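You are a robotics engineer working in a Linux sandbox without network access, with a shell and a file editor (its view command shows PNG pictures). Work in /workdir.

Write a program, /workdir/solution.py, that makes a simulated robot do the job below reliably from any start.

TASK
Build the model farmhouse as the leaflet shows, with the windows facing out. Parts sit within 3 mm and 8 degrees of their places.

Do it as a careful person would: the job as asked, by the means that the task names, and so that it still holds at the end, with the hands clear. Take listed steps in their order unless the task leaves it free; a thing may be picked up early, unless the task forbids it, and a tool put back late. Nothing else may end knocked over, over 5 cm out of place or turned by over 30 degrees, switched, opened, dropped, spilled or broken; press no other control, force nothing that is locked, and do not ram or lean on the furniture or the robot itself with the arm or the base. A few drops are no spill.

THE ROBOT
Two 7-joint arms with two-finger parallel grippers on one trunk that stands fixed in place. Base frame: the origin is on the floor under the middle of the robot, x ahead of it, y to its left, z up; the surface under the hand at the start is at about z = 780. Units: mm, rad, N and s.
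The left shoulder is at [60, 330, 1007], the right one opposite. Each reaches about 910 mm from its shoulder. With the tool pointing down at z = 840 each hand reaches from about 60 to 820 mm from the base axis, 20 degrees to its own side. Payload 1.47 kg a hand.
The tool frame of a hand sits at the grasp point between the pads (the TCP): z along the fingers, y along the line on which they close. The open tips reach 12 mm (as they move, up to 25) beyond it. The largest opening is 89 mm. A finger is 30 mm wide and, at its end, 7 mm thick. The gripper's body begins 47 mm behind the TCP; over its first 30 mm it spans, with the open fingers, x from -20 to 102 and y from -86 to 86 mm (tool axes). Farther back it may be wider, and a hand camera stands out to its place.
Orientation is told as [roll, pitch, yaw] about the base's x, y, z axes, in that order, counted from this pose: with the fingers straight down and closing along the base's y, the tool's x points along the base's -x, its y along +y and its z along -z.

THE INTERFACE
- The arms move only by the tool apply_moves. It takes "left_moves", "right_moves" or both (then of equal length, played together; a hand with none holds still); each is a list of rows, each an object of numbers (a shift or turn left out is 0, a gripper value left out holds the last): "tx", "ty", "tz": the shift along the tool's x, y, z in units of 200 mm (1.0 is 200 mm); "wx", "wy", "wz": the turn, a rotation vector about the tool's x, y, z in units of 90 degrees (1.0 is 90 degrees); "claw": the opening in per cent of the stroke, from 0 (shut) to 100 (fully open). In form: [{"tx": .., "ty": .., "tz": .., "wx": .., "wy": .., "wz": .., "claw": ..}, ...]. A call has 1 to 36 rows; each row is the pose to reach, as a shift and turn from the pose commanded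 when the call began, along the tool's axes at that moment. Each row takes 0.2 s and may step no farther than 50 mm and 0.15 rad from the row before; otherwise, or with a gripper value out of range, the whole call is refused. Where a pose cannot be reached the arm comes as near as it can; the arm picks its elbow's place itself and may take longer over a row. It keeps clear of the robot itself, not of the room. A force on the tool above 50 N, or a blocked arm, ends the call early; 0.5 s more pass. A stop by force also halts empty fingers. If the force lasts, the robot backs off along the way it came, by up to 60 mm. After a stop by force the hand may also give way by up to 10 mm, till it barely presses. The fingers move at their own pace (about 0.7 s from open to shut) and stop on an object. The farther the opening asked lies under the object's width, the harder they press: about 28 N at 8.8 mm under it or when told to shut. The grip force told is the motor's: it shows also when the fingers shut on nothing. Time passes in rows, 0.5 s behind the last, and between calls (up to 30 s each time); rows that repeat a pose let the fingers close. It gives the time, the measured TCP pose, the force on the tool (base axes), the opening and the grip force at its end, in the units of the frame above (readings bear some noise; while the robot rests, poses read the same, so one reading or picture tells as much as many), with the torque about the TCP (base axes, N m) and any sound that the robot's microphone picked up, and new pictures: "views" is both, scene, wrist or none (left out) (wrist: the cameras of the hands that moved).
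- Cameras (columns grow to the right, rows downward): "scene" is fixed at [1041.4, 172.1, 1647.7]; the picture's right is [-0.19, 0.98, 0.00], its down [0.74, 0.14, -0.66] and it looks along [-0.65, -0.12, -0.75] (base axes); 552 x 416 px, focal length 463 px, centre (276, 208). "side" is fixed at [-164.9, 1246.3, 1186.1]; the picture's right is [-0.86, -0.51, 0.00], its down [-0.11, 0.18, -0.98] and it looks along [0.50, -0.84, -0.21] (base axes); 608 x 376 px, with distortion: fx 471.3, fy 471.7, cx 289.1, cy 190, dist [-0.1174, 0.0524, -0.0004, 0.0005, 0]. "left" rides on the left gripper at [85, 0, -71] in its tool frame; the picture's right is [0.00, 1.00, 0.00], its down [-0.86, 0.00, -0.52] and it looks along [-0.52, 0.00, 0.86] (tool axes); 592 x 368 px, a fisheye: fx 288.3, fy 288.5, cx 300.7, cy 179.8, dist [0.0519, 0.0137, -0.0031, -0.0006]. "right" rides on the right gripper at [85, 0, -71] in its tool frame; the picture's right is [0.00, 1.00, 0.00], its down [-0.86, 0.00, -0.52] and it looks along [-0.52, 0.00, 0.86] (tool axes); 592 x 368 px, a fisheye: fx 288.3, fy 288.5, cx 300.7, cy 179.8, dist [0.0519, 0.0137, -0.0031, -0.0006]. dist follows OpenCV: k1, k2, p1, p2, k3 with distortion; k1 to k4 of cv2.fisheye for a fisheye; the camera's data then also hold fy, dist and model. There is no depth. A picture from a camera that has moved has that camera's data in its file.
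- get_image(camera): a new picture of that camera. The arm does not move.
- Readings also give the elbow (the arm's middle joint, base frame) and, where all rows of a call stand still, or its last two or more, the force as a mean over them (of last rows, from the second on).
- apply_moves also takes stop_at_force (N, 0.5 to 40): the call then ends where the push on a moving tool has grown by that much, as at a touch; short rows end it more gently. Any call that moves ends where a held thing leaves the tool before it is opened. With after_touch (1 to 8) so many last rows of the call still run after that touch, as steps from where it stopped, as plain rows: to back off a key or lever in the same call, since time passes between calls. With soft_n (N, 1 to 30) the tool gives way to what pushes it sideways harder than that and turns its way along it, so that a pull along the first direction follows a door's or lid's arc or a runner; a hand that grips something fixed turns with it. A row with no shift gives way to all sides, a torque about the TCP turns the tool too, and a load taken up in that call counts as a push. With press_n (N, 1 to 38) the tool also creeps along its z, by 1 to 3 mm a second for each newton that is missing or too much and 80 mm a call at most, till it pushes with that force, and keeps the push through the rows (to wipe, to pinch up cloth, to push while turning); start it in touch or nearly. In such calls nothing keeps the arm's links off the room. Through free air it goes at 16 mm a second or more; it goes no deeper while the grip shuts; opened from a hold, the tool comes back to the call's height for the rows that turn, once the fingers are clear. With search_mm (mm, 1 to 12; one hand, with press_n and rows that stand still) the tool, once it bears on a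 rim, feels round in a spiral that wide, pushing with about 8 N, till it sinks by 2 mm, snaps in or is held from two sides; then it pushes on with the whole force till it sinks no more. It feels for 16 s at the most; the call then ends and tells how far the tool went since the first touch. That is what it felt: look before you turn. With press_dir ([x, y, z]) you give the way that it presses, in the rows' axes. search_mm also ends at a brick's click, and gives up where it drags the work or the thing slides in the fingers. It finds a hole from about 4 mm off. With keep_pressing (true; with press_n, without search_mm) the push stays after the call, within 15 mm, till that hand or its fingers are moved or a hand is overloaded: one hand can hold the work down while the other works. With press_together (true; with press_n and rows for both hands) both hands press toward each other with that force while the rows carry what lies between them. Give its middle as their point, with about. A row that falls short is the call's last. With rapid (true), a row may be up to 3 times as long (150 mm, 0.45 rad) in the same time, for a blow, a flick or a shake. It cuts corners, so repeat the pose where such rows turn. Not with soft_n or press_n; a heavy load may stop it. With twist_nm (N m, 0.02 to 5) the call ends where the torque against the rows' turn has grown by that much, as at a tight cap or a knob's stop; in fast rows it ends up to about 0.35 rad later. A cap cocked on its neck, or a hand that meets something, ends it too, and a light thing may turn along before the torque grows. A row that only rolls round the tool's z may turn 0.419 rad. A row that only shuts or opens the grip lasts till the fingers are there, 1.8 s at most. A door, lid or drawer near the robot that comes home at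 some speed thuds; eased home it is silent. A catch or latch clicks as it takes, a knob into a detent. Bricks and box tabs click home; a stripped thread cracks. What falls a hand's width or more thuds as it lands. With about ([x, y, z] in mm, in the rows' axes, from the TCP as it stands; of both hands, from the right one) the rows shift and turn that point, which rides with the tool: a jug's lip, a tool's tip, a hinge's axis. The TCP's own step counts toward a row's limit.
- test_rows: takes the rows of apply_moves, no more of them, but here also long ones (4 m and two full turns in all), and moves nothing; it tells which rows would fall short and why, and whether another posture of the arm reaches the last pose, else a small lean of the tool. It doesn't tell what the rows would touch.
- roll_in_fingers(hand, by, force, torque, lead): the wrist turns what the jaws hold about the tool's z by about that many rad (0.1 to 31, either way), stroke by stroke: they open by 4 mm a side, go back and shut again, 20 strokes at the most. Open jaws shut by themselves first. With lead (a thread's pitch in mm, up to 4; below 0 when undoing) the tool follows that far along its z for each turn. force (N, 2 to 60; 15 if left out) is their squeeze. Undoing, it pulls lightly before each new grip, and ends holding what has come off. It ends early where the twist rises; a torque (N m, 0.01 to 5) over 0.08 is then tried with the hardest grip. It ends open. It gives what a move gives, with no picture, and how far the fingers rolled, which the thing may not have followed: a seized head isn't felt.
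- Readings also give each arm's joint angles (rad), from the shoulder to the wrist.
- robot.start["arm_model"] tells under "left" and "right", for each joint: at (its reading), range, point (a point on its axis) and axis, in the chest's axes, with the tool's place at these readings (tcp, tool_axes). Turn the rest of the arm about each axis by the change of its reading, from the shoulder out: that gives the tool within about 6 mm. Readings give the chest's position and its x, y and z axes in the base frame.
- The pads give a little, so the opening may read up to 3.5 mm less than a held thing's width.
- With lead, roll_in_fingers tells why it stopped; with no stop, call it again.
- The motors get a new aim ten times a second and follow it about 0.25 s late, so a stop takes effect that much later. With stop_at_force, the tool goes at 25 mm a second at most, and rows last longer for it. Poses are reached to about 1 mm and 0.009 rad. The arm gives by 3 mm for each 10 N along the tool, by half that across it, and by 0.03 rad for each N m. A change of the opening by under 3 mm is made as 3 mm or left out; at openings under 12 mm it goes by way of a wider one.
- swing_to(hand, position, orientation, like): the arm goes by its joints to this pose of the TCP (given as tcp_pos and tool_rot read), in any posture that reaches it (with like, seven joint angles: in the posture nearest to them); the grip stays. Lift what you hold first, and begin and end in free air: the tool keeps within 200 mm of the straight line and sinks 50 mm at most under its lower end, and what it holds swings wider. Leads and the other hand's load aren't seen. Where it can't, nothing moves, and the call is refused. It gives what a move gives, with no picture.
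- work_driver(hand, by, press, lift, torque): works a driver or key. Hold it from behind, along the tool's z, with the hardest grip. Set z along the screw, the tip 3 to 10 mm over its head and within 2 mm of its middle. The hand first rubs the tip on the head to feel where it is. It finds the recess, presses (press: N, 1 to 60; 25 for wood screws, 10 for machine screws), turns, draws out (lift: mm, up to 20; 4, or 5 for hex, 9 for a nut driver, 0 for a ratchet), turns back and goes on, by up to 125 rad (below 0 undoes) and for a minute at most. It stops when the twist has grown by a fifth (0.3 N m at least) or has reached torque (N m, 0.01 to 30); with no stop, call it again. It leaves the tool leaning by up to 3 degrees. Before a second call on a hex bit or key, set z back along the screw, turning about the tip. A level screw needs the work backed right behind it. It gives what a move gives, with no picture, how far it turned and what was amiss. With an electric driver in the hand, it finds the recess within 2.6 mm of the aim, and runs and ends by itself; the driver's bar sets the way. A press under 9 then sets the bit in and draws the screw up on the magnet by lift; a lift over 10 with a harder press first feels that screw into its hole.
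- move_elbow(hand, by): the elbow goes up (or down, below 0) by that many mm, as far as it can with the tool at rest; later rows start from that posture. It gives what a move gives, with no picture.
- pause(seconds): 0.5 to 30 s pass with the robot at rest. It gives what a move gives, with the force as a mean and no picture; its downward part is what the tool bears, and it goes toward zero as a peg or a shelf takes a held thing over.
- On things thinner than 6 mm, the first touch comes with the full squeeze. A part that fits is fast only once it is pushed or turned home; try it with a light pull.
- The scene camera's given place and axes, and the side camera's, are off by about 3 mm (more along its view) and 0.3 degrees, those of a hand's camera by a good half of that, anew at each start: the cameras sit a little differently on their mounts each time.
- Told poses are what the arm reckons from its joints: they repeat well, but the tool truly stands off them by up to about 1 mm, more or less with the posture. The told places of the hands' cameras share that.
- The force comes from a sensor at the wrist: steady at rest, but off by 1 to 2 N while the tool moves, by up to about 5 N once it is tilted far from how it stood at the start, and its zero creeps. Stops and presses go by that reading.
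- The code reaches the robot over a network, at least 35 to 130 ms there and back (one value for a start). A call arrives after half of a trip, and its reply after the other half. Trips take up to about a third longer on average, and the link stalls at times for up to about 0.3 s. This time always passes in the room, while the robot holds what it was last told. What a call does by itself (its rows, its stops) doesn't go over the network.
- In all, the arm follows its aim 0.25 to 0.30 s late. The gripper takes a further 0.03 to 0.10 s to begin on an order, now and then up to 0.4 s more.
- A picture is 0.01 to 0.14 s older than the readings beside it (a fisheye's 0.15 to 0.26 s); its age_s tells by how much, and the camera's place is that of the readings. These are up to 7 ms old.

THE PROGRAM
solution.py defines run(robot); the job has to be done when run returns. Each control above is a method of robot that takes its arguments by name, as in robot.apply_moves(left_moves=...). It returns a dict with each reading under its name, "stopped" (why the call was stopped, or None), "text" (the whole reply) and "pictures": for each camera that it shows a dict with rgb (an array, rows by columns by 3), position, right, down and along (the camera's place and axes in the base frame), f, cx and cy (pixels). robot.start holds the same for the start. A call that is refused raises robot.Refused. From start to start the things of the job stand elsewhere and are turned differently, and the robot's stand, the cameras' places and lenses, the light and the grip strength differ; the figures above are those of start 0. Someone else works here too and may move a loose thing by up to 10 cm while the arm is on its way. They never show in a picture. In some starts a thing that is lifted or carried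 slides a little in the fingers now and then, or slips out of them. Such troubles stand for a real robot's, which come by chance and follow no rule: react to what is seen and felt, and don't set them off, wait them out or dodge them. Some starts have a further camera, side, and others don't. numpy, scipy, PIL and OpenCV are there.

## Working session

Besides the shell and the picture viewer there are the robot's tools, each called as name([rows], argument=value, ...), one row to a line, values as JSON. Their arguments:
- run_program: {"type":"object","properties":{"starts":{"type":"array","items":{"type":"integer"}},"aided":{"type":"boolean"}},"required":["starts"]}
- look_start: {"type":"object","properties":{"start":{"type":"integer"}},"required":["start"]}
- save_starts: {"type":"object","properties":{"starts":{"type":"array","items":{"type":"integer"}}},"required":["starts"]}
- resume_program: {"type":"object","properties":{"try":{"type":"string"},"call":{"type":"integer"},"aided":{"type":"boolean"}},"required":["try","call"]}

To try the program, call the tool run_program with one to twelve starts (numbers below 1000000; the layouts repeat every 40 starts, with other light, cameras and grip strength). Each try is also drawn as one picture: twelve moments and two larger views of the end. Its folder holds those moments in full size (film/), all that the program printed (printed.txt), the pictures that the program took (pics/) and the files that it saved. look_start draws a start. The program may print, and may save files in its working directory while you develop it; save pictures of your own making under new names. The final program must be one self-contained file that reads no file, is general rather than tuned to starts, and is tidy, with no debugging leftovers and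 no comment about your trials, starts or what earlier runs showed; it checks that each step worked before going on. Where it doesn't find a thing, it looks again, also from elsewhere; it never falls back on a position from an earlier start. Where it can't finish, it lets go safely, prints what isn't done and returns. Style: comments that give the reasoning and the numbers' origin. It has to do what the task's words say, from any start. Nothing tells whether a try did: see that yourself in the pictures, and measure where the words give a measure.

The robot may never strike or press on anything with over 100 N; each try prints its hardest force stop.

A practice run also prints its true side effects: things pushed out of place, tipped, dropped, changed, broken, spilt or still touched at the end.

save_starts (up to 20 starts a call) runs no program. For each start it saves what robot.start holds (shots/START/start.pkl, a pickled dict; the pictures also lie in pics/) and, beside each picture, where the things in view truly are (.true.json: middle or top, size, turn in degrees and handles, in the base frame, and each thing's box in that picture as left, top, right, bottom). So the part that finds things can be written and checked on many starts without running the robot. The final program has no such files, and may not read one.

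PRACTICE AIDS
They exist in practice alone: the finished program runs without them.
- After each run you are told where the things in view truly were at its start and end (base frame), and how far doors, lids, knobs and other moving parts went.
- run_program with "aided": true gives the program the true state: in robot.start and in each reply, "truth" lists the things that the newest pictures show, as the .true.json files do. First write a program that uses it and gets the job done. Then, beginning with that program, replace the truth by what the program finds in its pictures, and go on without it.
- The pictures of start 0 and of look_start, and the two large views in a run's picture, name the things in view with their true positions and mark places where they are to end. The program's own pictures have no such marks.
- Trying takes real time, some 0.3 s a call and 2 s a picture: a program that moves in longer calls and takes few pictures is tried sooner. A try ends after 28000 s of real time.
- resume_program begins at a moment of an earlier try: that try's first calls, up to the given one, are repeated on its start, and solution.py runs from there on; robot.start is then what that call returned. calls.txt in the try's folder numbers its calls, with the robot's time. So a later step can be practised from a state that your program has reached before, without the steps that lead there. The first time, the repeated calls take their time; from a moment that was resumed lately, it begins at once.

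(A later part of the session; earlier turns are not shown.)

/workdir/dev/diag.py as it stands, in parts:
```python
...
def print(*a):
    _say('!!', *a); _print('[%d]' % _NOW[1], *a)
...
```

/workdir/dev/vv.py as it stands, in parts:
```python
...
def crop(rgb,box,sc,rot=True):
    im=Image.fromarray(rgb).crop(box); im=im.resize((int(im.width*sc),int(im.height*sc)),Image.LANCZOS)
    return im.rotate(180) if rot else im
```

```bash
cd /workdir && cat src/f_find.py
```

```text
# ----------------------------------------------------------------------------------------------
# Finding parts in the pictures.
# ----------------------------------------------------------------------------------------------
# The agreement (see there) that confirms a known part, that accepts a new one, and that ends the search for it.
SEEN, FOUND, SURE = 0.22, 0.3, 0.45


def likeness(tones, paint, level=1.0):
    """0 to 1. Upright faces (level 0) are darker, and light and shade leave brightness a weak clue."""
    bright, warm, yellow = PAINTS[paint]
    misfit = (((tones[..., 0] - bright + 0.75 * (1 - level)) / 0.5) ** 2 + ((tones[..., 2] - yellow) / 0.12) ** 2
              + ((tones[..., 1] - warm) / (0.3 if paint == 'red' else 0.1)) ** 2)
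    return np.exp(-misfit / 2)


def facing_tones(shape, T, view, others, chosen):
    """The tones at those of the chosen face samples that the picture shows, and which they are."""
    points, normals = apply(T, shape.face + 0.3 * shape.face_normal), shape.face_normal @ T[:3, :3].T
    shown = chosen & (dot(unit(view.eye - points), normals) > 0.3)
    shown[shown] = view.sees(points[shown], [(shape, T), *others])
    return (sample(view.tones, view.project(points[shown])[:, None])[:, 0] if shown.any() else np.zeros((0, 3))), shown


def agreement(shape, T, views, others):
    """How well the pictures bear out the shape at T, from 0 to 1. It takes the paint, and edges both
    along and across it, so that the table's rim is no beam. What is hardly seen scores low."""
    sparse = np.isin(shape.face_paint, list(PAINTS)) & (np.arange(len(shape.face)) % 4 == 0)
    found, asked, paints = np.zeros(3), np.zeros(3), [np.zeros(min(sparse.sum() // 40, 8) + 2)]
    # Upright edges are short and faint, and those at the foot are lost in shadow.
    height = shape.edge @ T[2, :3]
    worth = np.where(np.abs(shape.edge_way @ T[2, :3]) > 0.92, 0.02, np.where(height < height.min() + 2, 0.3, 1))
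    for view in views:
        visible = visible_edges(shape, T, view, others)
        if len(visible[0]):
            _, _, offset, weight, wanted = match_edges(shape, T, view, visible, 2)
            direction = np.abs(shape.edge_way[visible[0]]).argmax(1)
            found += np.bincount(direction, worth[visible[0]] * np.minimum(weight / 0.7, wanted) * np.exp(-(offset / 1.4) ** 2), 3)
            asked += np.bincount(direction, worth[visible[0]] * wanted, 3)
        tones, shown = facing_tones(shape, T, view, others, sparse)
        level = np.maximum(shape.face_normal[shown] @ T[2, :3], 0)
        for paint in set(shape.face_paint[shown]):
            own = shape.face_paint[shown] == paint
            paints.append(likeness(tones[own], paint, level[own]))
    edges = np.exp(np.average(np.log((found + 0.3) / (asked + 1.5)), weights=np.sqrt(asked) + 1e-6))
    return edges * np.sqrt(np.concatenate(paints).mean())


def views_of(shape, T, views, most=5):
    """The pictures that show the shape at T nearest and most fully."""
    points = apply(T, shape.face[::len(shape.face) // 16])
    worth = {view: view.sees(points).mean() / np.linalg.norm(view.eye - points.mean(0)) for view in views}
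    return sorted(filter(worth.get, views), key=worth.get, reverse=True)[:most]


def near(point, solids, reach=110):
    return [(solid, T) for solid, T in solids if np.linalg.norm(apply(T, solid.middle) - point) < solid.radius + reach]


def overlap(shape, T, solids):
    """The share of the shape that would lie inside other things."""
    inner = apply(T, (shape.face - 1.7 * shape.face_normal)[::5])
    inside = np.zeros(len(inner), bool)
    for solid, at in near(inner.mean(0), solids, shape.radius):
        inside |= solid.gaps(apply(inv(at), inner)).min(1) < 0
    return inside.mean()


class Layers:
    """The pictures thrown onto level planes and averaged there. An edge or a paint that is really
    at a plane's height falls on the same cell from all pictures; all else is smeared. A picture
    has no say on the cells that its own hand or one of the blockers (solid, pose) hides."""
    CELL, STEP, WAYS, RIM = 2.0, 4.5, 8, 64

    def __init__(self, views, low, high, blockers):
        self.views, self.blockers, self.low = views, blockers, np.asarray(low[:2]) - self.RIM * self.CELL
        self.shape = tuple((((np.asarray(high[:2]) - low[:2]) / self.CELL + 2 * self.RIM) // 8 * 8 + 8).astype(int))
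        self.layers, self.open = {}, []
        for view in views:
            rays = grid(*[np.linspace(-2, 2, 201)] * 2, 1).reshape(-1, 3)
            points = apply(view.pose, 400 * unit(rays))
            hidden = view.project(points[~view.sees(points, border=-1000)])
            mask = np.full(view.size[::-1], 1, np.float32)
            for u, v in hidden[((hidden > -8) & (hidden < view.size + 8)).all(1)].round().astype(int):
                cv2.circle(mask, (u, v), 8, 0, -1)
            self.open.append(cv2.copyMakeBorder(mask[4:-4, 4:-4], 4, 4, 4, 4, cv2.BORDER_CONSTANT, value=0))

    def layer(self, k):
        """For the k-th plane above the table: the edges' strength in each direction, and each paint."""
        if k not in self.layers:
            total = np.zeros((self.WAYS + len(PAINTS), *self.shape), np.float32)
            count = np.full(self.shape, 0.15, np.float32)
            for view, unhidden in zip(self.views, self.open):
                # Only the cells within 300 mm of the camera are sharp enough. Their pixels vary smoothly.
                first = np.clip((view.eye[:2] - 300 - self.low) / self.CELL // 8 * 8, 0, self.shape).astype(int)
                last = np.minimum(first + 304, self.shape)
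                if (last <= first).any():
                    continue
                coarse = grid(*(low + self.CELL * (np.arange(a, b, 4) + 1.5) for low, a, b in zip(self.low, first, last)),
                              TABLE_Z + k * self.STEP)[:, :, 0]
                known = np.dstack([view.project(coarse), np.clip(3 * unit(view.eye - coarse)[..., 2] - 1.6, 0, 1)])
                for solid, T in self.blockers:
                    hidden = solid.hides(apply(inv(T), view.eye), apply(inv(T), coarse.reshape(-1, 3) + 3 * Z))
                    known[hidden.reshape(coarse.shape[:2]), 2] = 0
                fine = cv2.resize(known.astype(np.float32), None, fx=4, fy=4, interpolation=cv2.INTER_LINEAR)
                tones, weight = sample(view.tones, fine[..., :2]), sample(unhidden, fine[..., :2]) * fine[..., 2]
                slopes = [cv2.Scharr(tones * np.float32([1, 1.5, 1.5]), cv2.CV_32F, n, 1 - n, scale=1 / 32) for n in (0, 1)]
                xx, xy, yy = (cv2.transform(slopes[i] * slopes[j], np.ones((1, 3))) for i, j in ((0, 0), (0, 1), (1, 1)))
                size = np.sqrt(np.hypot(xx - yy, 2 * xy))
                strength, cos, sin = weight * size / (size + 0.08), (xx - yy) / (size ** 2 + 1e-9), 2 * xy / (size ** 2 + 1e-9)
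                window = np.s_[first[0]:last[0], first[1]:last[1]]
                for n, angle in enumerate(np.arange(self.WAYS) * 2 * np.pi / self.WAYS):
                    total[n][window] += strength * np.maximum(3 * (cos * float(np.cos(angle)) + sin * float(np.sin(angle))) - 2, 0)
                planes = np.moveaxis(np.ascontiguousarray(np.moveaxis(tones, -1, 0)), 0, -1)
                for n, paint in enumerate(PAINTS, self.WAYS):
                    total[n][window] += weight * likeness(planes, paint, 0.8)
                count[window] += weight
            self.layers[k] = (255 * total / count).astype(np.uint8)
        return self.layers[k]

    def cells(self):
        """The points that are searched."""
        return grid(*(low + self.CELL * np.arange(self.RIM, n - self.RIM) for low, n in zip(self.low, self.shape)), 0)[:, :, 0]

    def mean(self, points, channels, height):
        total = np.zeros(np.subtract(self.shape, 2 * self.RIM), np.int16)
        cells = np.round(points[:, :2] / self.CELL).astype(int) + self.RIM
        for (i, j), k, channel in zip(cells, np.round((points[:, 2] + height - TABLE_Z) / self.STEP).astype(int), channels):
            total += self.layer(k)[channel, i:i + total.shape[0], j:j + total.shape[1]]
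        return total.astype(np.float32) / (255 * max(len(points), 1))

    def search(self, kind, rests, supports):
        """Poses at which the kind's edges and paints, as seen from above, turn up; the best first.
        supports maps the heights on which it might lie to the cells where it might."""
        shape, cells, found = kind.sought, self.cells(), []
        for rest in rests:
            rest = lying(shape, rest)
            edges, ways, faces, paints = template(shape, rest)
            lengthwise = np.abs(ways % 180 - 90) < 45
            period = min([360, *(abs(heading(same[:3, 0])) for same in (rest @ twin @ inv(rest) for twin in kind.twins[1:])
                                 if same[2, 2] > 0.99)])
            yaws = np.linspace(0, period, int(np.ceil(period * shape.radius / 270)), endpoint=False)
            for height, allowed in supports.items():
                # Higher than the house's floor there is nothing to lean on steeply.
                if height > MAT_Z + 52 and kind.rest_angle(rest) > 20:
                    continue
                best, best_yaw = np.zeros(allowed.shape, np.float32), np.zeros(allowed.shape)
                for yaw in yaws:
                    way = np.round((ways + yaw) / 180 * self.WAYS).astype(int) % self.WAYS
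                    score = self.mean(apply(turn(Z, yaw), faces), self.WAYS + paints, height)
                    for group in (lengthwise, ~lengthwise):
                        score *= self.mean(apply(turn(Z, yaw), edges[group]), way[group], height)
                    best_yaw[score > best] = yaw
                    np.maximum(best, score, out=best)
                best *= allowed
                peaks = np.argwhere((best == cv2.dilate(best, np.ones((7, 7)))) & (best > 0.015))
                found += [(best[i, j], shift(*cells[i, j, :2], height) @ turn(Z, best_yaw[i, j]) @ rest) for i, j in peaks]
        return sorted(found, key=lambda item: -item[0])


def lying(shape, rest):
    """The pose in which the shape, turned by rest, lies on the origin."""
    middle = apply(rest, shape.middle)
    return shift(-middle[0], -middle[1], -apply(rest, shape.corners)[:, 2].min()) @ rest


def template(shape, T):
    """A few dozen points of edges (with the heading across each) and of faces (with their paints)
    that show from above when the shape is at T."""
    def spread(keep, most):
        return np.flatnonzero(keep)[np.linspace(0, keep.sum() - 1, min(most, keep.sum())).astype(int)]

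    above, up = apply(inv(T), [0, 0, 5000]), T[2, :3]
    rise = shape.edge_normals @ up
    edges = spread(((rise > 0.3).any(1) & shape.edge_sharp | (rise > 0.05).any(1) & (rise < 0.05).any(1)) & (np.abs(shape.edge_way @ up) < 0.92)
                   & ~shape.hides(above, shape.edge + 0.5 * shape.edge_out), 56)
    faces = spread((shape.face_normal @ up > 0.3) & np.isin(shape.face_paint, list(PAINTS))
                   & ~shape.hides(above, shape.face + 0.5 * shape.face_normal), 24)
    return (apply(T, shape.edge[edges]), heading(shape.edge_way[edges] @ T[:3, :3].T) + 90,
            apply(T, shape.face[faces]), np.array([list(PAINTS).index(paint) for paint in shape.face_paint[faces]]))


def refine(kind, T, views, solids, spread=(4, 4, 3, 8, 8, 8), reaches=(6, 4, 3, 2, 2)):
    """The part fitted to the pictures from T on, and how well it then agrees with them."""
    views, others = views_of(kind.shape, T, views), near(apply(T, kind.shape.middle), solids)
    T = fit([(kind.shape, UPRIGHT)], T, views, others, np.array(spread), reaches)
    return agreement(kind.shape, T, views, others), T


def detect(scene, layers, kind, wanted, last_places, fallen, on_rim):
    """The poses of up to so many parts of this kind. One that has fallen may lie or lean on other things.
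    With on_rim it looks for those that have tipped over the board's rim, which tilts a beam by 8 degrees."""
    views, solids, tried = layers.views, scene.solids(), []
    # A part that was left in the house may seem to reach a little into it.
    fitted = [item for item in (refine(kind, T, views, solids) for T in last_places) if overlap(kind.shape, item[1], solids) < 0.4]
    rests = propped(kind, [8]) if on_rim else [*kind.rests, *propped(kind, [14, 28, 42, 55] * fallen)]
    for _, T in layers.search(kind, rests, supports(scene, layers.cells(), fallen)):
        # Pine on the pine table shows so faintly that it may come after dozens of places on the board's rim.
        least = SURE if len(tried) < 12 + 5 * wanted + 30 * fallen else FOUND
        if len(tried) >= 3 + 2 * wanted + 10 * fallen and len(best_apart(kind, fitted, least)) >= wanted or len(tried) >= 70:
            break
        # A beam of the house casts a ghost into many planes; no one place is to use up all the tries.
        nearby = [U for U in tried if np.linalg.norm(T[:3, 3] - U[:3, 3]) < 30]
        repeated = any((np.array(apart(kind.twin_near(T, U), U)) < ((6, 12) if fallen else (12, 20))).all() for U in nearby)
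        if not repeated and len(nearby) < 8 and overlap(kind.shape, T, solids) < 0.1:
            tried.append(T)
            score, T = refine(kind, T, views, solids)
            # A part that has slid off the rim leans, which the level template does not.
            if 0.25 * SURE < score < SURE:
                score, T = max((score, T), *(refine(kind, U, views, solids) for U in leanings(kind, tried[-1])), key=first)
            if overlap(kind.shape, T, solids) < 0.1:
                fitted.append((score, T))
    return [right_way_up(kind, T, views, solids, fallen) for T in best_apart(kind, fitted, FOUND)[:wanted]]


def propped(kind, angles):
    """The ways in which a part may lie with one end raised on something. Short parts do not stay so."""
    ways = []
    for rest in kind.rests:
        size = np.ptp(apply(rest, kind.shape.corners), axis=0)
        for axis, length in ((Y, size[0]), (X, size[1])):
            for angle in np.outer(angles, BOTH).ravel() if length > 60 else ():
                T = turn(axis, angle) @ rest
                if all(((T @ kind.twins)[:, 2, :3] @ U[2, :3]).max() < 0.999 for U in ways):
                    ways.append(T)
    return ways


def right_way_up(kind, T, views, solids, fallen):
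    """Of the ways in which the part fills the same space as at T, the one that suits the pictures best."""
    middle, size, tried = shift(*kind.shape.middle), kind.shape.high - kind.shape.low, []
    for R in sorted(Rotation.create_group('O').as_matrix(), key=lambda R: -np.trace(R)):
        U = T @ middle @ np.block([[R, np.zeros((3, 1))], [np.zeros(3), 1]]) @ inv(middle)
        lies = kind.rest_angle(U) < kind.rest_angle(T) + 10
        if lies and np.abs(np.abs(R) @ size - size).max() < 3.5 and all(kind.misfit(U, other)[1] > 45 for other in tried):
            tried.append(U)
    fitted = [refine(kind, U, views, solids, (3, 3, 3, 5, 5, 5)) for U in tried]
    if fallen and kind in MARKS:
        fitted = [(score * 2 ** shows_mark(kind, U, views, solids), U) for score, U in fitted]
    # Parts are laid out upright, so another way up has to score clearly better.
    _, T = max(fitted, key=lambda item: item[0] * (1 if kind.is_upright(item[1]) else 0.8))
    return kind.settled(T)


def shows_mark(kind, T, views, solids):
    """Up to 1 if the pictures show the part's coloured mark where T has it, down to -1 if they do not.
    From over 300 mm a mark blurs into the body, so such pictures have no say."""
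    (mark, body, own), others = MARKS[kind], [(kind.shape, T), *near(T[:3, 3], solids)]
    reds = [facing_tones(mark, T, view, others, True)[0][:, 1] for view in views if np.linalg.norm(view.eye - T[:3, 3]) < 300]
    votes = [np.clip(2 * (np.median(red) - body) / (own - body) - 1, -1, 1) for red in reds if len(red) > 0.2 * len(mark.face)]
    return sum(votes) / max(len(votes), 1)


def has_windows(T, views, others):
    """Whether the -y side of the long beam at T has windows; None if no picture shows that side.
    Their red over green lies about 0.35 under that of the larch beside them."""
    shape, differences = WINDOW.shape, []
    side = (shape.face_normal[:, 1] < -0.9) & (np.abs(shape.face[:, 2]) < 5)
    panes, wood = side & (shape.face_paint == 'window'), side & (np.abs(np.abs(shape.face[:, 0]) - 19) > 8)
    for view in views_of(shape, T, views, 8):
        on_panes, on_wood = (facing_tones(shape, T, view, others, chosen)[0] for chosen in (panes, wood))
        if len(on_panes) > 0.4 * panes.sum() and len(on_wood) > 20 and np.linalg.norm(view.eye - T[:3, 3]) < 380:
            differences.append(np.median(on_wood[:, 1]) - np.median(on_panes[:, 1]))
    return np.median(differences) > 0.16 if differences else None


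def first(items):
    return items[0]


def leanings(kind, T):
    middle, along = apply(T, kind.shape.middle), T[:3, np.argmax(kind.shape.high - kind.shape.low)]
    return [about(middle, turn(axis, s * angle)) @ T for axis, angle in ((along, 25), (np.cross(along, Z), 8)) for s in BOTH]


def best_apart(kind, fitted, least):
    """The fitted poses that score enough, the best first, without those that lie in a better one."""
    kept = []
    for score, T in sorted(fitted, key=lambda item: -item[0]):
        if score > least and overlap(kind.shape, T, [(kind.shape, U) for U in kept]) < 0.1:
            kept.append(T)
    return kept


def supports(scene, cells, fallen):
    """For each height at which a part's lowest point might be, the cells at which its middle might."""
    on_board = (scene.ground(cells) == MAT_Z).astype(np.uint8)
    # The table ends 25 mm before the board, and nothing lies behind the leaflet.
    x, y = np.moveaxis(apply(inv(scene.board), cells)[..., :2], -1, 0)
    free = (x > BOARD.low[0] - 25) & ~((x > LEAFLET_PLACE[0, 3]) & (np.abs(y - LEAFLET_PLACE[1, 3]) < LEAFLET.high[1]))
    # A fallen beam may lean on the house with its foot on the table, and so have its middle well over the board.
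    low = free & (cv2.erode(on_board, np.ones((41, 41) if fallen else (5, 5))) == 0)
    high = free & (cv2.dilate(on_board, np.ones((21, 21))) > 0)
    found = {TABLE_Z: low, (TABLE_Z + MAT_Z) / 2: low & high, MAT_Z: high}
    if fallen:
        points = np.vstack([np.zeros((0, 3)), *(surface(part.kind.shape, part.pose) for part in scene.parts)])
        index = np.round((points[:, :2] - cells[0, 0, :2]) / Layers.CELL).astype(int)
        inside, tops = ((index >= 0) & (index < free.shape)).all(1), np.zeros(free.shape)
        np.maximum.at(tops, tuple(index[inside].T), points[inside, 2])
        tops = ndimage.maximum_filter(tops, 15)
        found.update({height: free & (tops > height - 3) for height in np.arange(MAT_Z + Layers.STEP, tops.max() + 3, Layers.STEP)})
    return found
```

```bash
cd /workdir && cat src/g_plan.py; ls runs/035_start39/pics/*.png | xargs -n1 basename | tr '\n' ' '
```

```text
# ----------------------------------------------------------------------------------------------
# Choosing a grasp that suits both where a part lies and where it is to go.
# ----------------------------------------------------------------------------------------------
HOVER = 50
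# The pads have to reach this far over a part: its height and the arm's are each known to 1 mm, and its edges are bevelled.
LEAST_DEPTH = 3.5
# By how much the fingers open beyond the part, the room that they then need, and what that tightness costs.
OPENINGS = ((8, 1.8, 0.0), (5.5, 1.3, 0.7), (3.5, 0.8, 2.0))
# The angles by which the fingers may take a part askew.
ASKEW = (0, -10, 10)
Plan = collections.namedtuple('Plan', 'cost arm part tool lean width gap goal')


@functools.cache
def grasps(kind):
    """Tool poses in the part's axes, their widths, how deep the pads reach over the part, and
    their flaws: a small contact, or one far from the middle."""
    found = []
    for spin, width, patch in kind.pinches:
        solid = [kind.shape.gaps(apply(spin, patch + s * (width / 2 - 1.5) * Y)).min(1) < 0.3 for s in BOTH]
        patch, own = patch[solid[0] & solid[1]], []
        middle, asides = patch.mean(0), np.unique(np.round(patch[:, 0].max() * np.array([-0.6, -0.25, 0, 0.25, 0.6]) / 4) * 4)
        for angle, aside in itertools.product(range(0, 360, 15), asides):
            T = shift(*middle + aside * X) @ turn(Y, angle) @ DOWN
            x, _, z = apply(inv(T), patch).T
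            depths = np.where(np.abs(x) < 13.5, z, np.inf)
            # The pads are 29 mm wide and end 1.1 mm short of the tips.
            for front in np.arange(depths.min() + LEAST_DEPTH, min(depths.min() + 28, z[np.abs(x) < 13.5].max() + 1.5), 1.5):
                touched = patch[depths <= front]
                own.append((spin @ T @ shift(z=front + 1.1 - tip_of(width)), front - depths.min(), len(touched),
                            abs(touched[:, 0].mean() - middle[0])))
        most = max(count for _, _, count, _ in own)
        found += [(T @ turn(Z, flip), width, depth, 0.5 * (most / count - 1) + lever / 25)
                  for T, depth, count, lever in own if count > 0.12 * most for flip in (0, 180)]
    return tuple(map(np.array, zip(*found)))


def raised(T, height):
    """Tool poses backed off, as nearly straight up as the plane of the fingers allows."""
    closing, out = T[..., :3, 1], T.copy()
    out[..., :3, 3] += height * unit(Z - closing[..., 2:] * closing)
    return out


def stand_off(arm, T):
    """Where the hand waits above T to look; drawn in toward the shoulder if the arm would be stretched."""
    above = raised(T, HOVER)
    above[:2, 3] += max(0, 12 - arm.posture(above)[0]) * unit(arm.shoulder[:2] - above[:2, 3])
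    return above


def alike(poses, T, distance, angle):
    turned = angle_of(((poses * T)[..., :3, :3].sum((-2, -1)) - 1) / 2)
    return (np.linalg.norm(poses[..., :3, 3] - T[:3, 3], axis=-1) < distance) & (turned < angle)


def staleness(scene, picks):
    """A grasp that has led nowhere may have had bad luck; one that has done so twice is not tried again."""
    count = sum((alike(picks, T @ spin, 15, 20) for T in scene.tried for spin in spins(2)), np.zeros(len(picks)))
    return np.where(count > 1, np.inf, count)


def awkwardness(scene, arm, poses, widths):
    """What it costs to work at each of the tool poses; infinite where that cannot be done."""
    tilt = angle_of(-poses[..., 2, 2])
    tips = poses[..., :3, 3] + tip_of(widths)[..., None] * poses[..., :3, 2]
    lowest = tips[..., 2] - 12 * np.abs(poses[..., 2, 0]) - (widths / 2 + 7) * np.abs(poses[..., 2, 1])
    possible = (tilt < 62) & (lowest > scene.ground(tips) + 1.2)
    for T in arm.refused:
        possible &= ~alike(poses, T, 80, 25)
    cost = np.full(tilt.shape, np.inf)
    strain = np.maximum(arm.strain(poses[possible]), arm.strain(raised(poses[possible], HOVER / 2)))
    cost[possible] = np.where(strain < 1, 2.5 * strain + (tilt[possible] / 30) ** 2 + scene.trespass(poses[possible]) / 15, np.inf)
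    return cost


def opening(scene, T, width, others, own, leeway=0):
    """The widest opening with which the hand can come down to T and go up again, and its cost.
    others and own are the points of all other things and of the part itself. leeway is added to all clearances."""
    others = others[np.linalg.norm(others - T[:3, 3], axis=1) < 330]

    def clear(gap, height, points, margin):
        solid, at = hand(round(gap)), raised(T, height)
        corners, fingers_end = apply(at, solid.corners), sum(len(piece) for piece, _ in solid.pieces[:6])
        # Things that are not known, such as a pad of paper, may lie about: only the fingers go that low.
        if (corners[:fingers_end, 2] - scene.ground(corners[:fingers_end])).min() + leeway < 1.2 or corners[fingers_end:, 2].min() + leeway < MAT_Z + 14:
            return False
        room = clearances(solid, at, points, 8) + leeway
        return room[:6].min() > margin and room[6:].min() > 3 * margin

    if clear(width, 0, others, 0.3):
        everything = np.vstack([others, own])
        for slack, margin, cost in OPENINGS:
            if all(clear(width + slack, height, everything, margin) for height in (0, 8, 20, 35)):
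                return width + slack, cost
    return None, np.inf


def plan_carry(scene, arm, part, goals, bound=np.inf, askew=0):
    """The easiest way for the arm to take the part to one of the goals (poses of the part), if there
    is one that costs less than bound. The fingers take it askew by that many degrees, which
    reaches farther; the part comes square in them as it is lifted."""
    tools, widths, depths, flaws = grasps(part.kind)
    lean = shift(z=18) @ turn(X, askew) @ shift(z=-18)
    picks = part.pose @ tools @ lean
    cost = flaws + abs(askew) / 4 + awkwardness(scene, arm, picks, widths) + staleness(scene, picks)
    cost[depths - widths / 2 * abs(np.sin(np.radians(askew))) < LEAST_DEPTH - 0.01] = np.inf
    tools, widths, picks, cost = (values[cost < bound] for values in (tools, widths, picks, cost))
    places = goals[:, None] @ tools
    costs = cost + awkwardness(scene, arm, places, widths) + np.array([part.kind.rest_angle(T) / 15 for T in goals])[:, None]
    goal_index, index = np.nonzero(costs < bound)
    # Less turning of the last joint is quicker and swings the part about less.
    roll, last_roll = arm.posture(picks[index])[2], arm.posture(places[goal_index, index])[2]
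    costs = costs[goal_index, index] + np.abs(last_roll - roll) / 400 + np.abs(roll - arm.roll) / 800
    others, shape, best = scene.obstacles(part), part.kind.shape, None
    at_pick = functools.cache(lambda k: opening(scene, picks[k], widths[k], others, surface(shape, part.pose)))
    for n in np.argsort(costs)[:1500]:
        k, goal = index[n], goals[goal_index[n]]
        if costs[n] >= bound:
            break
        gap, tight = at_pick(k)
        if costs[n] + tight < bound:
            total = costs[n] + tight + opening(scene, goal @ tools[k], widths[k], others, surface(shape, goal))[1]
            if total < bound:
                bound, best = total, Plan(total, arm, part, tools[k], lean, widths[k], gap, goal)
    return best


def pickups(scene, arm, part):
    """Plans that only lift the part, the easiest first, each clearly unlike those before."""
    tools, widths, _, flaws = grasps(part.kind)
    cost = flaws + awkwardness(scene, arm, part.pose @ tools, widths) + staleness(scene, part.pose @ tools)
    others, own, given = scene.obstacles(part), surface(part.kind.shape, part.pose), []
    for k in np.argsort(cost)[:np.isfinite(cost).sum()]:
        if all(apart(tools[k], T)[0] > 10 or apart(tools[k], T)[1] > 20 for T in given):
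            gap, tight = opening(scene, part.pose @ tools[k], widths[k], others, own)
            if gap:
                given.append(tools[k])
                yield Plan(cost[k] + tight, arm, part, tools[k], UPRIGHT, widths[k], gap, None)


@contextlib.contextmanager
def offered(scene, part, tool, grip, gap):
    """The scene as it is while a hand at this tool pose holds the part out for the other."""
    holder, before = Part(hand_as_part(round(gap)), tool), part.pose
    scene.parts.append(holder)
    part.pose = tool @ grip
    try:
        yield
    finally:
        scene.parts.remove(holder)
        part.pose = before


def plan_offer(scene, giver, taker, part, goals, bound):
    """A plan to hold the part out so that the other hand can take it on to one of the goals. Each
    hand leans inward by 45 degrees, which gives the quarter turn that no single grasp can make."""
    best = None
    for plan in itertools.islice(pickups(scene, giver, part), 16):
        for spin in spins(2):
            tool = shift(400, 0, 1000) @ turn(X, -45 * giver.side) @ spin @ DOWN
            cost = plan.cost + 2.5 * giver.strain(tool)
            if cost < bound and giver.strain(tool) < 1 and scene.room(giver, tool, plan.gap, scene.obstacles(part)) > 25:
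                with offered(scene, part, tool, inv(plan.tool), plan.width):
                    onward = plan_carry(scene, taker, part, goals, bound - cost)
                if onward:
                    bound = cost + onward.cost
                    best = plan._replace(cost=bound, goal=tool @ inv(plan.tool))
    return best


def drawn_back(T, back=HOVER):
    """A little above T and back along the fingers, which is the way in under something that overhangs."""
    return raised(T, 8) @ shift(z=-back)


def plan_drag(scene, arms, part):
    """For a part that lies too close to the board's rim or to other things: an arm, a tool pose that has
    the shut fingers on its top, and the shift that draws it into more room. None if no shift does."""
    shape, others = part.kind.shape, scene.obstacles(part)
    own = surface(shape, part.pose)
    centre, under = own.mean(0), own[:, 2].min() + 2
    top = np.array([*centre[:2], own[np.linalg.norm((own - centre)[:, :2], axis=1) < 14, 2].max()])

    def room(way):
        on_board = apply(inv(scene.board), own + way)
        if on_board[:, 0].min() < BOARD.low[0] - 15 or scene.ground(centre + way) < scene.ground(centre):
            return -np.inf
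        return clearances(shape, shift(*way) @ part.pose, others[others[:, 2] > under]).min()

    now = room(np.zeros(3))
    ways = [way for way in 30 * np.array(spins(16))[:, :3, 0] if all(room(share * way) > min(now, 3) - 0.5 for share in (0.2, 0.5))]
    way = max(ways, key=lambda way: room(way) - way[0] / 10, default=None)
    if way is None or room(way) < now + 5:
        return None
    poses = np.array([shift(*top + 12 * np.sin(np.radians(lean)) * Z) @ spin @ turn(Y, lean) @ DOWN @ shift(z=-tip_of(0))
                      for spin in spins(12) for lean in (0, 20, 40)])
    options = [(cost, arm, T) for arm in arms for T, cost in
               zip(poses, sum(awkwardness(scene, arm, at, np.zeros(len(poses))) for at in (poses, shift(*way) @ poses)) + staleness(scene, poses))]
    for cost, arm, T in sorted(options, key=first):
        passed = [*(shift(*share * way) @ T for share in (0, 0.5, 1)), *(drawn_back(T, back) for back in (0, 12, 25))]
        if cost < np.inf and all(scene.room(arm, U, 0, others) > 2 for U in passed) and scene.room(arm, drawn_back(T), 40, others) > 8:
            return arm, T, way
    return None


def landings(part, T):
    """All poses from which the part, when let go, comes to lie as at T. The hand has room
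    to tilt by about 75 degrees in all, so a small part that is to be turned over is set on an edge and tips the rest
    of the way. It leans 11 degrees less, at least, than would make it tip back."""
    kind, leaning = part.kind, [T]
    corners, weight = apply(T, kind.shape.corners), apply(T, kind.shape.face.mean(0))
    foot = corners[corners[:, 2] < corners[:, 2].min() + 0.5]
    if kind not in LOGS and not kind.same_way_up(T, part.pose):
        for way in [s * axis for axis in T[:3, :3].T if abs(axis[2]) < 0.1 for s in BOTH]:
            edge = foot[(foot @ way).argmax()]
            tipping = np.degrees(np.arctan2((edge - weight) @ way, (weight - edge)[2]))
            leaning += [about(edge, turn(np.cross(Z, way), angle)) @ T for angle in (17, 26, 34, 42) if angle < tipping - 11]
    return np.concatenate([U @ kind.twins for U in leaning])


def free_spots(scene, part, rest, near_to):
    """Places on the mat with room for the part and the fingers, the nearest first. Each is
    a pose and, if that is different, the same turned end for end."""
    cell, size = 3, MAT.high[:2] + 12
    taken = np.ones((2 * size // cell).astype(int) + 1, np.uint8)
    points = apply(inv(scene.board), scene.obstacles(part))
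    taken[tuple(((points[(np.abs(points[:, :2]) < size).all(1) & (points[:, 2] > 1), :2] + size) // cell).astype(int).T)] = 0
    room = cell * cv2.distanceTransform(cv2.erode(taken, np.ones((3, 3))), cv2.DIST_L2, 3)
    spots = []
    for yaw in range(0, 180, 30):
        T = turn(Z, yaw) @ lying(part.kind.shape, rest)
        centres = grid(np.arange(-120, 121, 15), np.arange(-435, 436, 15)).reshape(-1, 1, 2)
        covered = centres + apply(T, part.kind.shape.edge[::9])[:, :2]
        inside = (np.abs(covered) < MAT.high[:2] - 6).all((1, 2))
        least = room[tuple(((covered[inside] + size) // cell).astype(int).T)].min(0)
        spots += [(clearance, scene.board @ shift(*centre[0], 0.4) @ T) for centre, clearance in zip(centres[inside], least) if clearance > 10]
    spots.sort(key=lambda spot: np.linalg.norm(spot[1][:2, 3] - near_to[:2]) - 8 * min(spot[0], 28))
    kept = []
    for _, T in spots:
        if all(apart(T, U)[0] > 70 or apart(T, U)[1] > 45 for U in kept):
            kept.append(T)
            turned = about(apply(T, part.kind.shape.middle), turn(Z, 180)) @ T
            yield [T, turned] if part.kind.misfit(turned, T)[1] > 45 else [T]
000_left.png 000_right.png 000_scene.png 000_side.png 005_right.png 008_right.png 010_right.png 012_right.png 015_right.png 018_right.png 020_right.png 023_right.png 028_left.png 031_left.png 033_left.png 035_left.png 041_right.png 049_right.png 050_right.png 066_right.png 069_right.png 072_right.png 074_right.png 076_right.png 079_right.png 081_right.png 085_right.png 092_right.png 093_right.png 101_right.png 104_right.png 110_right.png 112_right.png 123_right.png 125_right.png 132_right.png 133_right.png 148_right.png 150_right.png 157_right.png 158_right.png 172_right.png 174_right.png 181_right.png 182_right.png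 193_right.png 197_left.png 204_left.png 205_left.png 219_left.png 221_left.png 225_left.png 227_left.png 229_left.png 231_left.png 233_left.png 235_left.png 239_left.png 245_left.png 247_right.png 259_right.png 265_right.png 268_right.png 270_right.png 276_right.png 277_right.png 291_right.png 293_right.png 299_right.png 300_right.png 313_right.png 315_right.png 322_right.png 323_right.png 333_right.png 335_right.png 342_right.png 343_right.png 353_right.png 355_right.png 362_right.png 363_right.png 375_right.png 381_left.png 387_left.png 388_left.png 402_left.png 404_left.png 410_left.png 411_left.png 425_left.png 429_right.png 435_right.png 436_right.png 450_right.png 452_right.png 458_right.png 459_right.png 470_right.png 472_right.png 478_right.png 479_right.png 486_right.png 488_right.png 495_right.png 496_right.png 506_right.png 509_right.png 516_right.png 522_right.png 524_right.png 530_right.png 531_right.png 541_right.png 544_right.png 550_right.png 551_right.png 561_right.png 
```

```bash
cd /workdir && cat > dev/mont.py <<'EOF'
import sys,glob,os
from PIL import Image, ImageDraw
# mont.py RUNDIR from to
d,a,b=sys.argv[1],int(sys.argv[2]),int(sys.argv[3])
fs=[f for f in sorted(glob.glob(d+'/pics/*.png'),key=lambda f:int(os.path.basename(f).split('_')[0])) if a<=int(os.path.basename(f).split('_')[0])<=b]
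W,H=480,320; cols=4
o=Image.new('RGB',(W*cols,H*((len(fs)+cols-1)//cols)))
for k,f in enumerate(fs):
    im=Image.open(f).convert('RGB').crop((56,0,56+W,H)); ImageDraw.Draw(im).text((3,3),os.path.basename(f),fill=(255,255,0)); o.paste(im,(k%cols*W,k//cols*H))
o.save('/tmp/a.png'); print(o.size,len(fs))
EOF
python dev/mont.py runs/035_start39 219 293; sed -n 55,100p src/i_job.py
```

```text
(1920, 1600) 19
                    scene.regain(part)
                else:
                    scene.parts.append(Part(kind, T))
        self.house = next((part for part in scene.parts if part.kind is self.house.kind), self.house)
        scene.lost = [part for part in scene.lost if plain(part.kind) in self.missing()]
        for part in scene.parts:
            self.read_sides(part, views)

    def review(self, parts, views):
        """Whatever the pictures no longer show in its place has been moved, as by a part that fell on it."""
        for part in parts:
            score, T = refine(part.kind, part.pose, views, self.scene.solids(part))
            if score < SEEN:
                self.scene.lose(part)
            elif score > SURE and part is not self.house:
                part.pose = part.kind.settled(T)

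    def survey(self, zigzag):
        """Looks over the whole board and the table round it, in a zigzag 235 mm up."""
        scene, board = self.scene, self.scene.board
        field = apply(board, grid(np.linspace(-140, 190, 8), np.linspace(-540, 540, 25), 0).reshape(-1, 3))
        eyes = [apply(board, [(-80, 90)[(k + zigzag) % 2], y, 235]) for k, y in enumerate(np.linspace(-490, 490, 12))]
        views = [view for eye in sorted(eyes, key=lambda eye: (eye[1] > 0, abs(eye[1])))
                 for view in self.view_from(eye, field[np.linalg.norm(field - eye, axis=1) < 340])]
        scene.board = fit_board(board, views, scene.solids())
        self.review(list(scene.parts), views)
        self.find(views, board[:3, 3] - [170, 580, 0], board[:3, 3] + [250, 580, 0])

    def search(self):
        """Looks for what is missing: first round where things were lost, then everywhere."""
        for part in list(self.scene.lost):
            if part in self.scene.lost:
                centre = np.array([*part.middle[:2], MAT_Z])
                targets = centre + grid(*[np.linspace(-110, 110, 7)] * 2, 0).reshape(-1, 3)
                ways = sorted(([-95, 0, 215], [-30, 95, 215], [-30, -95, 215], [75, 60, 215], [75, -60, 215]), key=lambda way: way[1])
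                # Over the house the camera has to stand higher, to see what may lie on it.
                beside_house = np.linalg.norm((self.house.middle - centre)[:2]) < 200 and part is not self.house
                eye = centre + beside_house * max(self.house.kind.shape.high[2] - 70, 0) * Z
                views = [view for way in ways for view in self.view_from(eye + way, targets)]
                # A fallen roof can hide most of the house, so that is not reviewed.
                self.review([other for other in self.scene.parts
                             if other is not self.house and np.linalg.norm((other.middle - centre)[:2]) < 110], views)
                self.find(views, centre - 150, centre + 150, fallen=part is not self.house)
        for zigzag in (0, 1):
            if self.missing():
                self.survey(zigzag)
```

View /tmp/a.png

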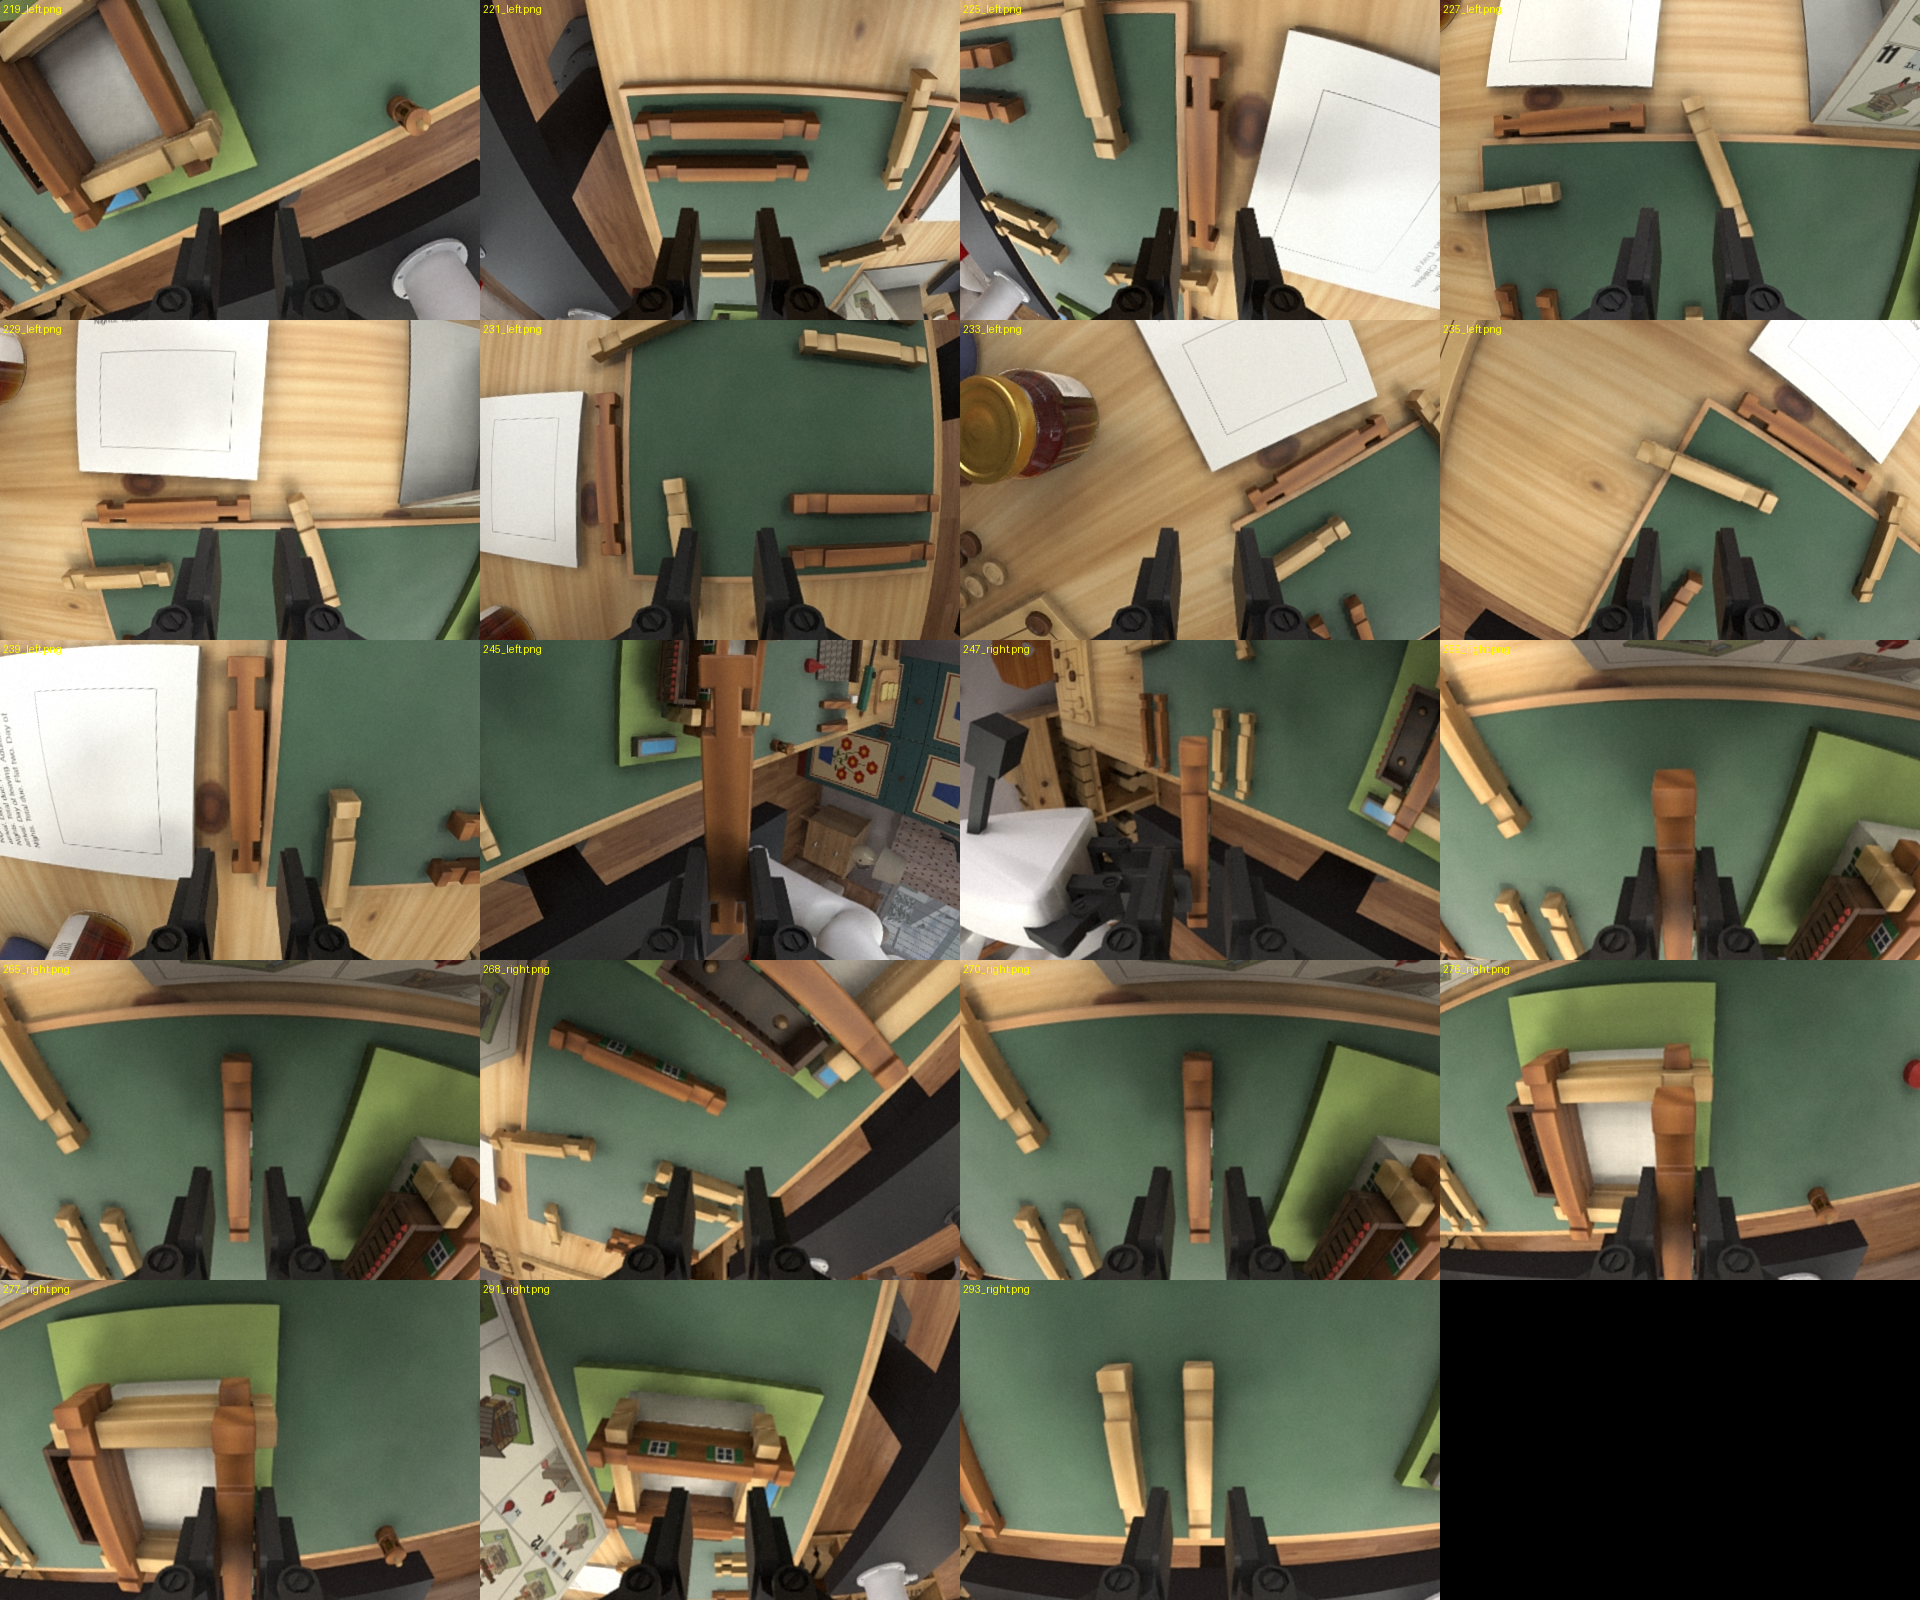

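```bash
cd /workdir && cat src/c_view.py | sed -n 1,75p; cat runs/035_start39/pics/291_right.json; cat runs/035_start39/pics/219_left.json | head -30
```

```text
# ----------------------------------------------------------------------------------------------
# Pictures, and fitting a shape's edges to them.
# ----------------------------------------------------------------------------------------------
class View:
    """One picture of a hand camera that stood at pose. blockers are the (solid, pose) pairs of
    the hand and its load, which may stand in the picture. cast is the camera's colour cast."""

    def __init__(self, picture, pose, blockers=(), cast=(0, 0, 0)):
        self.pose, self.blockers, self.cast = pose, list(blockers), np.float32(cast)
        self.focal = np.array([picture['f'], picture['fy']])
        self.centre = np.array([picture['cx'], picture['cy']])
        self.dist = np.array(picture['dist'])
        self.rgb = np.asarray(picture['rgb'])
        self.size = np.array(self.rgb.shape[1::-1])
        self.smooth = cv2.GaussianBlur(self.rgb.astype(np.float32), (0, 0), 0.7)
        self.slopes = [cv2.Scharr(self.smooth, cv2.CV_32F, 1 - k, k, scale=1 / 32) for k in (0, 1)]

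    @property
    def eye(self):
        return self.pose[:3, 3]

    def tones(self):
        """The picture in the terms of PAINTS, with the mat's usual tone taken off."""
        mix = np.float32([[1 / 3, 1, 0], [1 / 3, -1, 1], [1 / 3, 0, -1]])
        return np.log(self.smooth + 8) @ mix - np.float32([4.65, -0.22, 0.2]) - self.cast

    def project(self, points):
        """OpenCV's fisheye model."""
        q = (points - self.eye) @ self.pose[:3, :3]
        off_axis = np.maximum(np.hypot(q[..., 0], q[..., 1]), 1e-9)
        angle = np.minimum(np.arctan2(off_axis, q[..., 2]), 1.5)
        a2, k = angle * angle, self.dist
        scale = angle * (1 + a2 * (k[0] + a2 * (k[1] + a2 * (k[2] + a2 * k[3])))) / off_axis
        return q[..., :2] * scale[..., None] * self.focal + self.centre

    def sees(self, points, others=(), border=4):
        pixels = self.project(points)
        seen = ((pixels > border) & (pixels < self.size - 1 - border)).all(-1)
        for solid, T in [*self.blockers, *others]:
            if seen.any():
                back = inv(T)
                seen[seen] = ~solid.hides(apply(back, self.eye), apply(back, points[seen]))
        return seen


def sample(image, pixels):
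    flat = pixels.reshape(len(pixels), -1, 2).astype(np.float32)
    values = cv2.remap(image, flat, None, cv2.INTER_LINEAR, borderMode=cv2.BORDER_REPLICATE)
    return values.reshape(pixels.shape[:-1] + image.shape[2:])


def visible_edges(shape, T, view, others):
    """The edge samples that should show in the picture, and which of them lie on the outline."""
    to_eye = apply(inv(T), view.eye) - shape.edge
    distance = np.linalg.norm(to_eye, axis=1, keepdims=True)
    facing = np.einsum('ifk,ik->if', shape.edge_normals, to_eye / distance)
    front = (facing > 0) & shape.edge_bare
    outline = front.sum(1) == 1
    # The two edges of a face that looks under 2.5 px wide blur into one: keep the outer one only.
    sliver = (front & (facing * shape.edge_widths * view.focal[0] / distance < 2.5)).any(1)
    index = np.flatnonzero(outline | (front.all(1) & shape.edge_sharp & ~sliver))
    lifted = apply(T, shape.edge[index] + 0.4 * shape.edge_out[index])
    index = index[view.sees(lifted, [(shape, T), *others])]
    return index, outline[index], (sliver & shape.edge_sharp)[index]


def match_edges(shape, T, view, visible, reach):
    """Looks across each visible edge sample, up to reach px, for the picture's edge. Gives the
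    points, how many px they move across the edge per mm, the px to go, a weight of 0 to 1, and
    the weight that a perfect edge would have there."""
    index, outline, sliver = visible
    points = apply(T, shape.edge[index])
{"position": [454.8, -317.4, 990.6], "right": [-1.0, 0.0003, 0.002], "down": [0.0016, 0.7139, 0.7002], "along": [-0.0012, 0.7002, -0.7139], "f": 288.3, "cx": 300.7, "cy": 179.8, "fy": 288.5, "dist": [0.0519, 0.0137, -0.0031, -0.0006], "model": "fisheye", "age_s": 0.245}{"position": [464.3, -244.9, 989.6], "right": [-0.5013, -0.8653, 0.0039], "down": [-0.7378, 0.4297, 0.5204], "along": [-0.4521, 0.2579, -0.8539], "f": 288.3, "cx": 300.7, "cy": 179.8, "fy": 288.5, "dist": [0.0519, 0.0137, -0.0031, -0.0006], "model": "fisheye", "age_s": 0.17}
```

```bash
cd /workdir && python dev/mont.py runs/035_start39 172 219
```

```text
(1920, 960) 9
```

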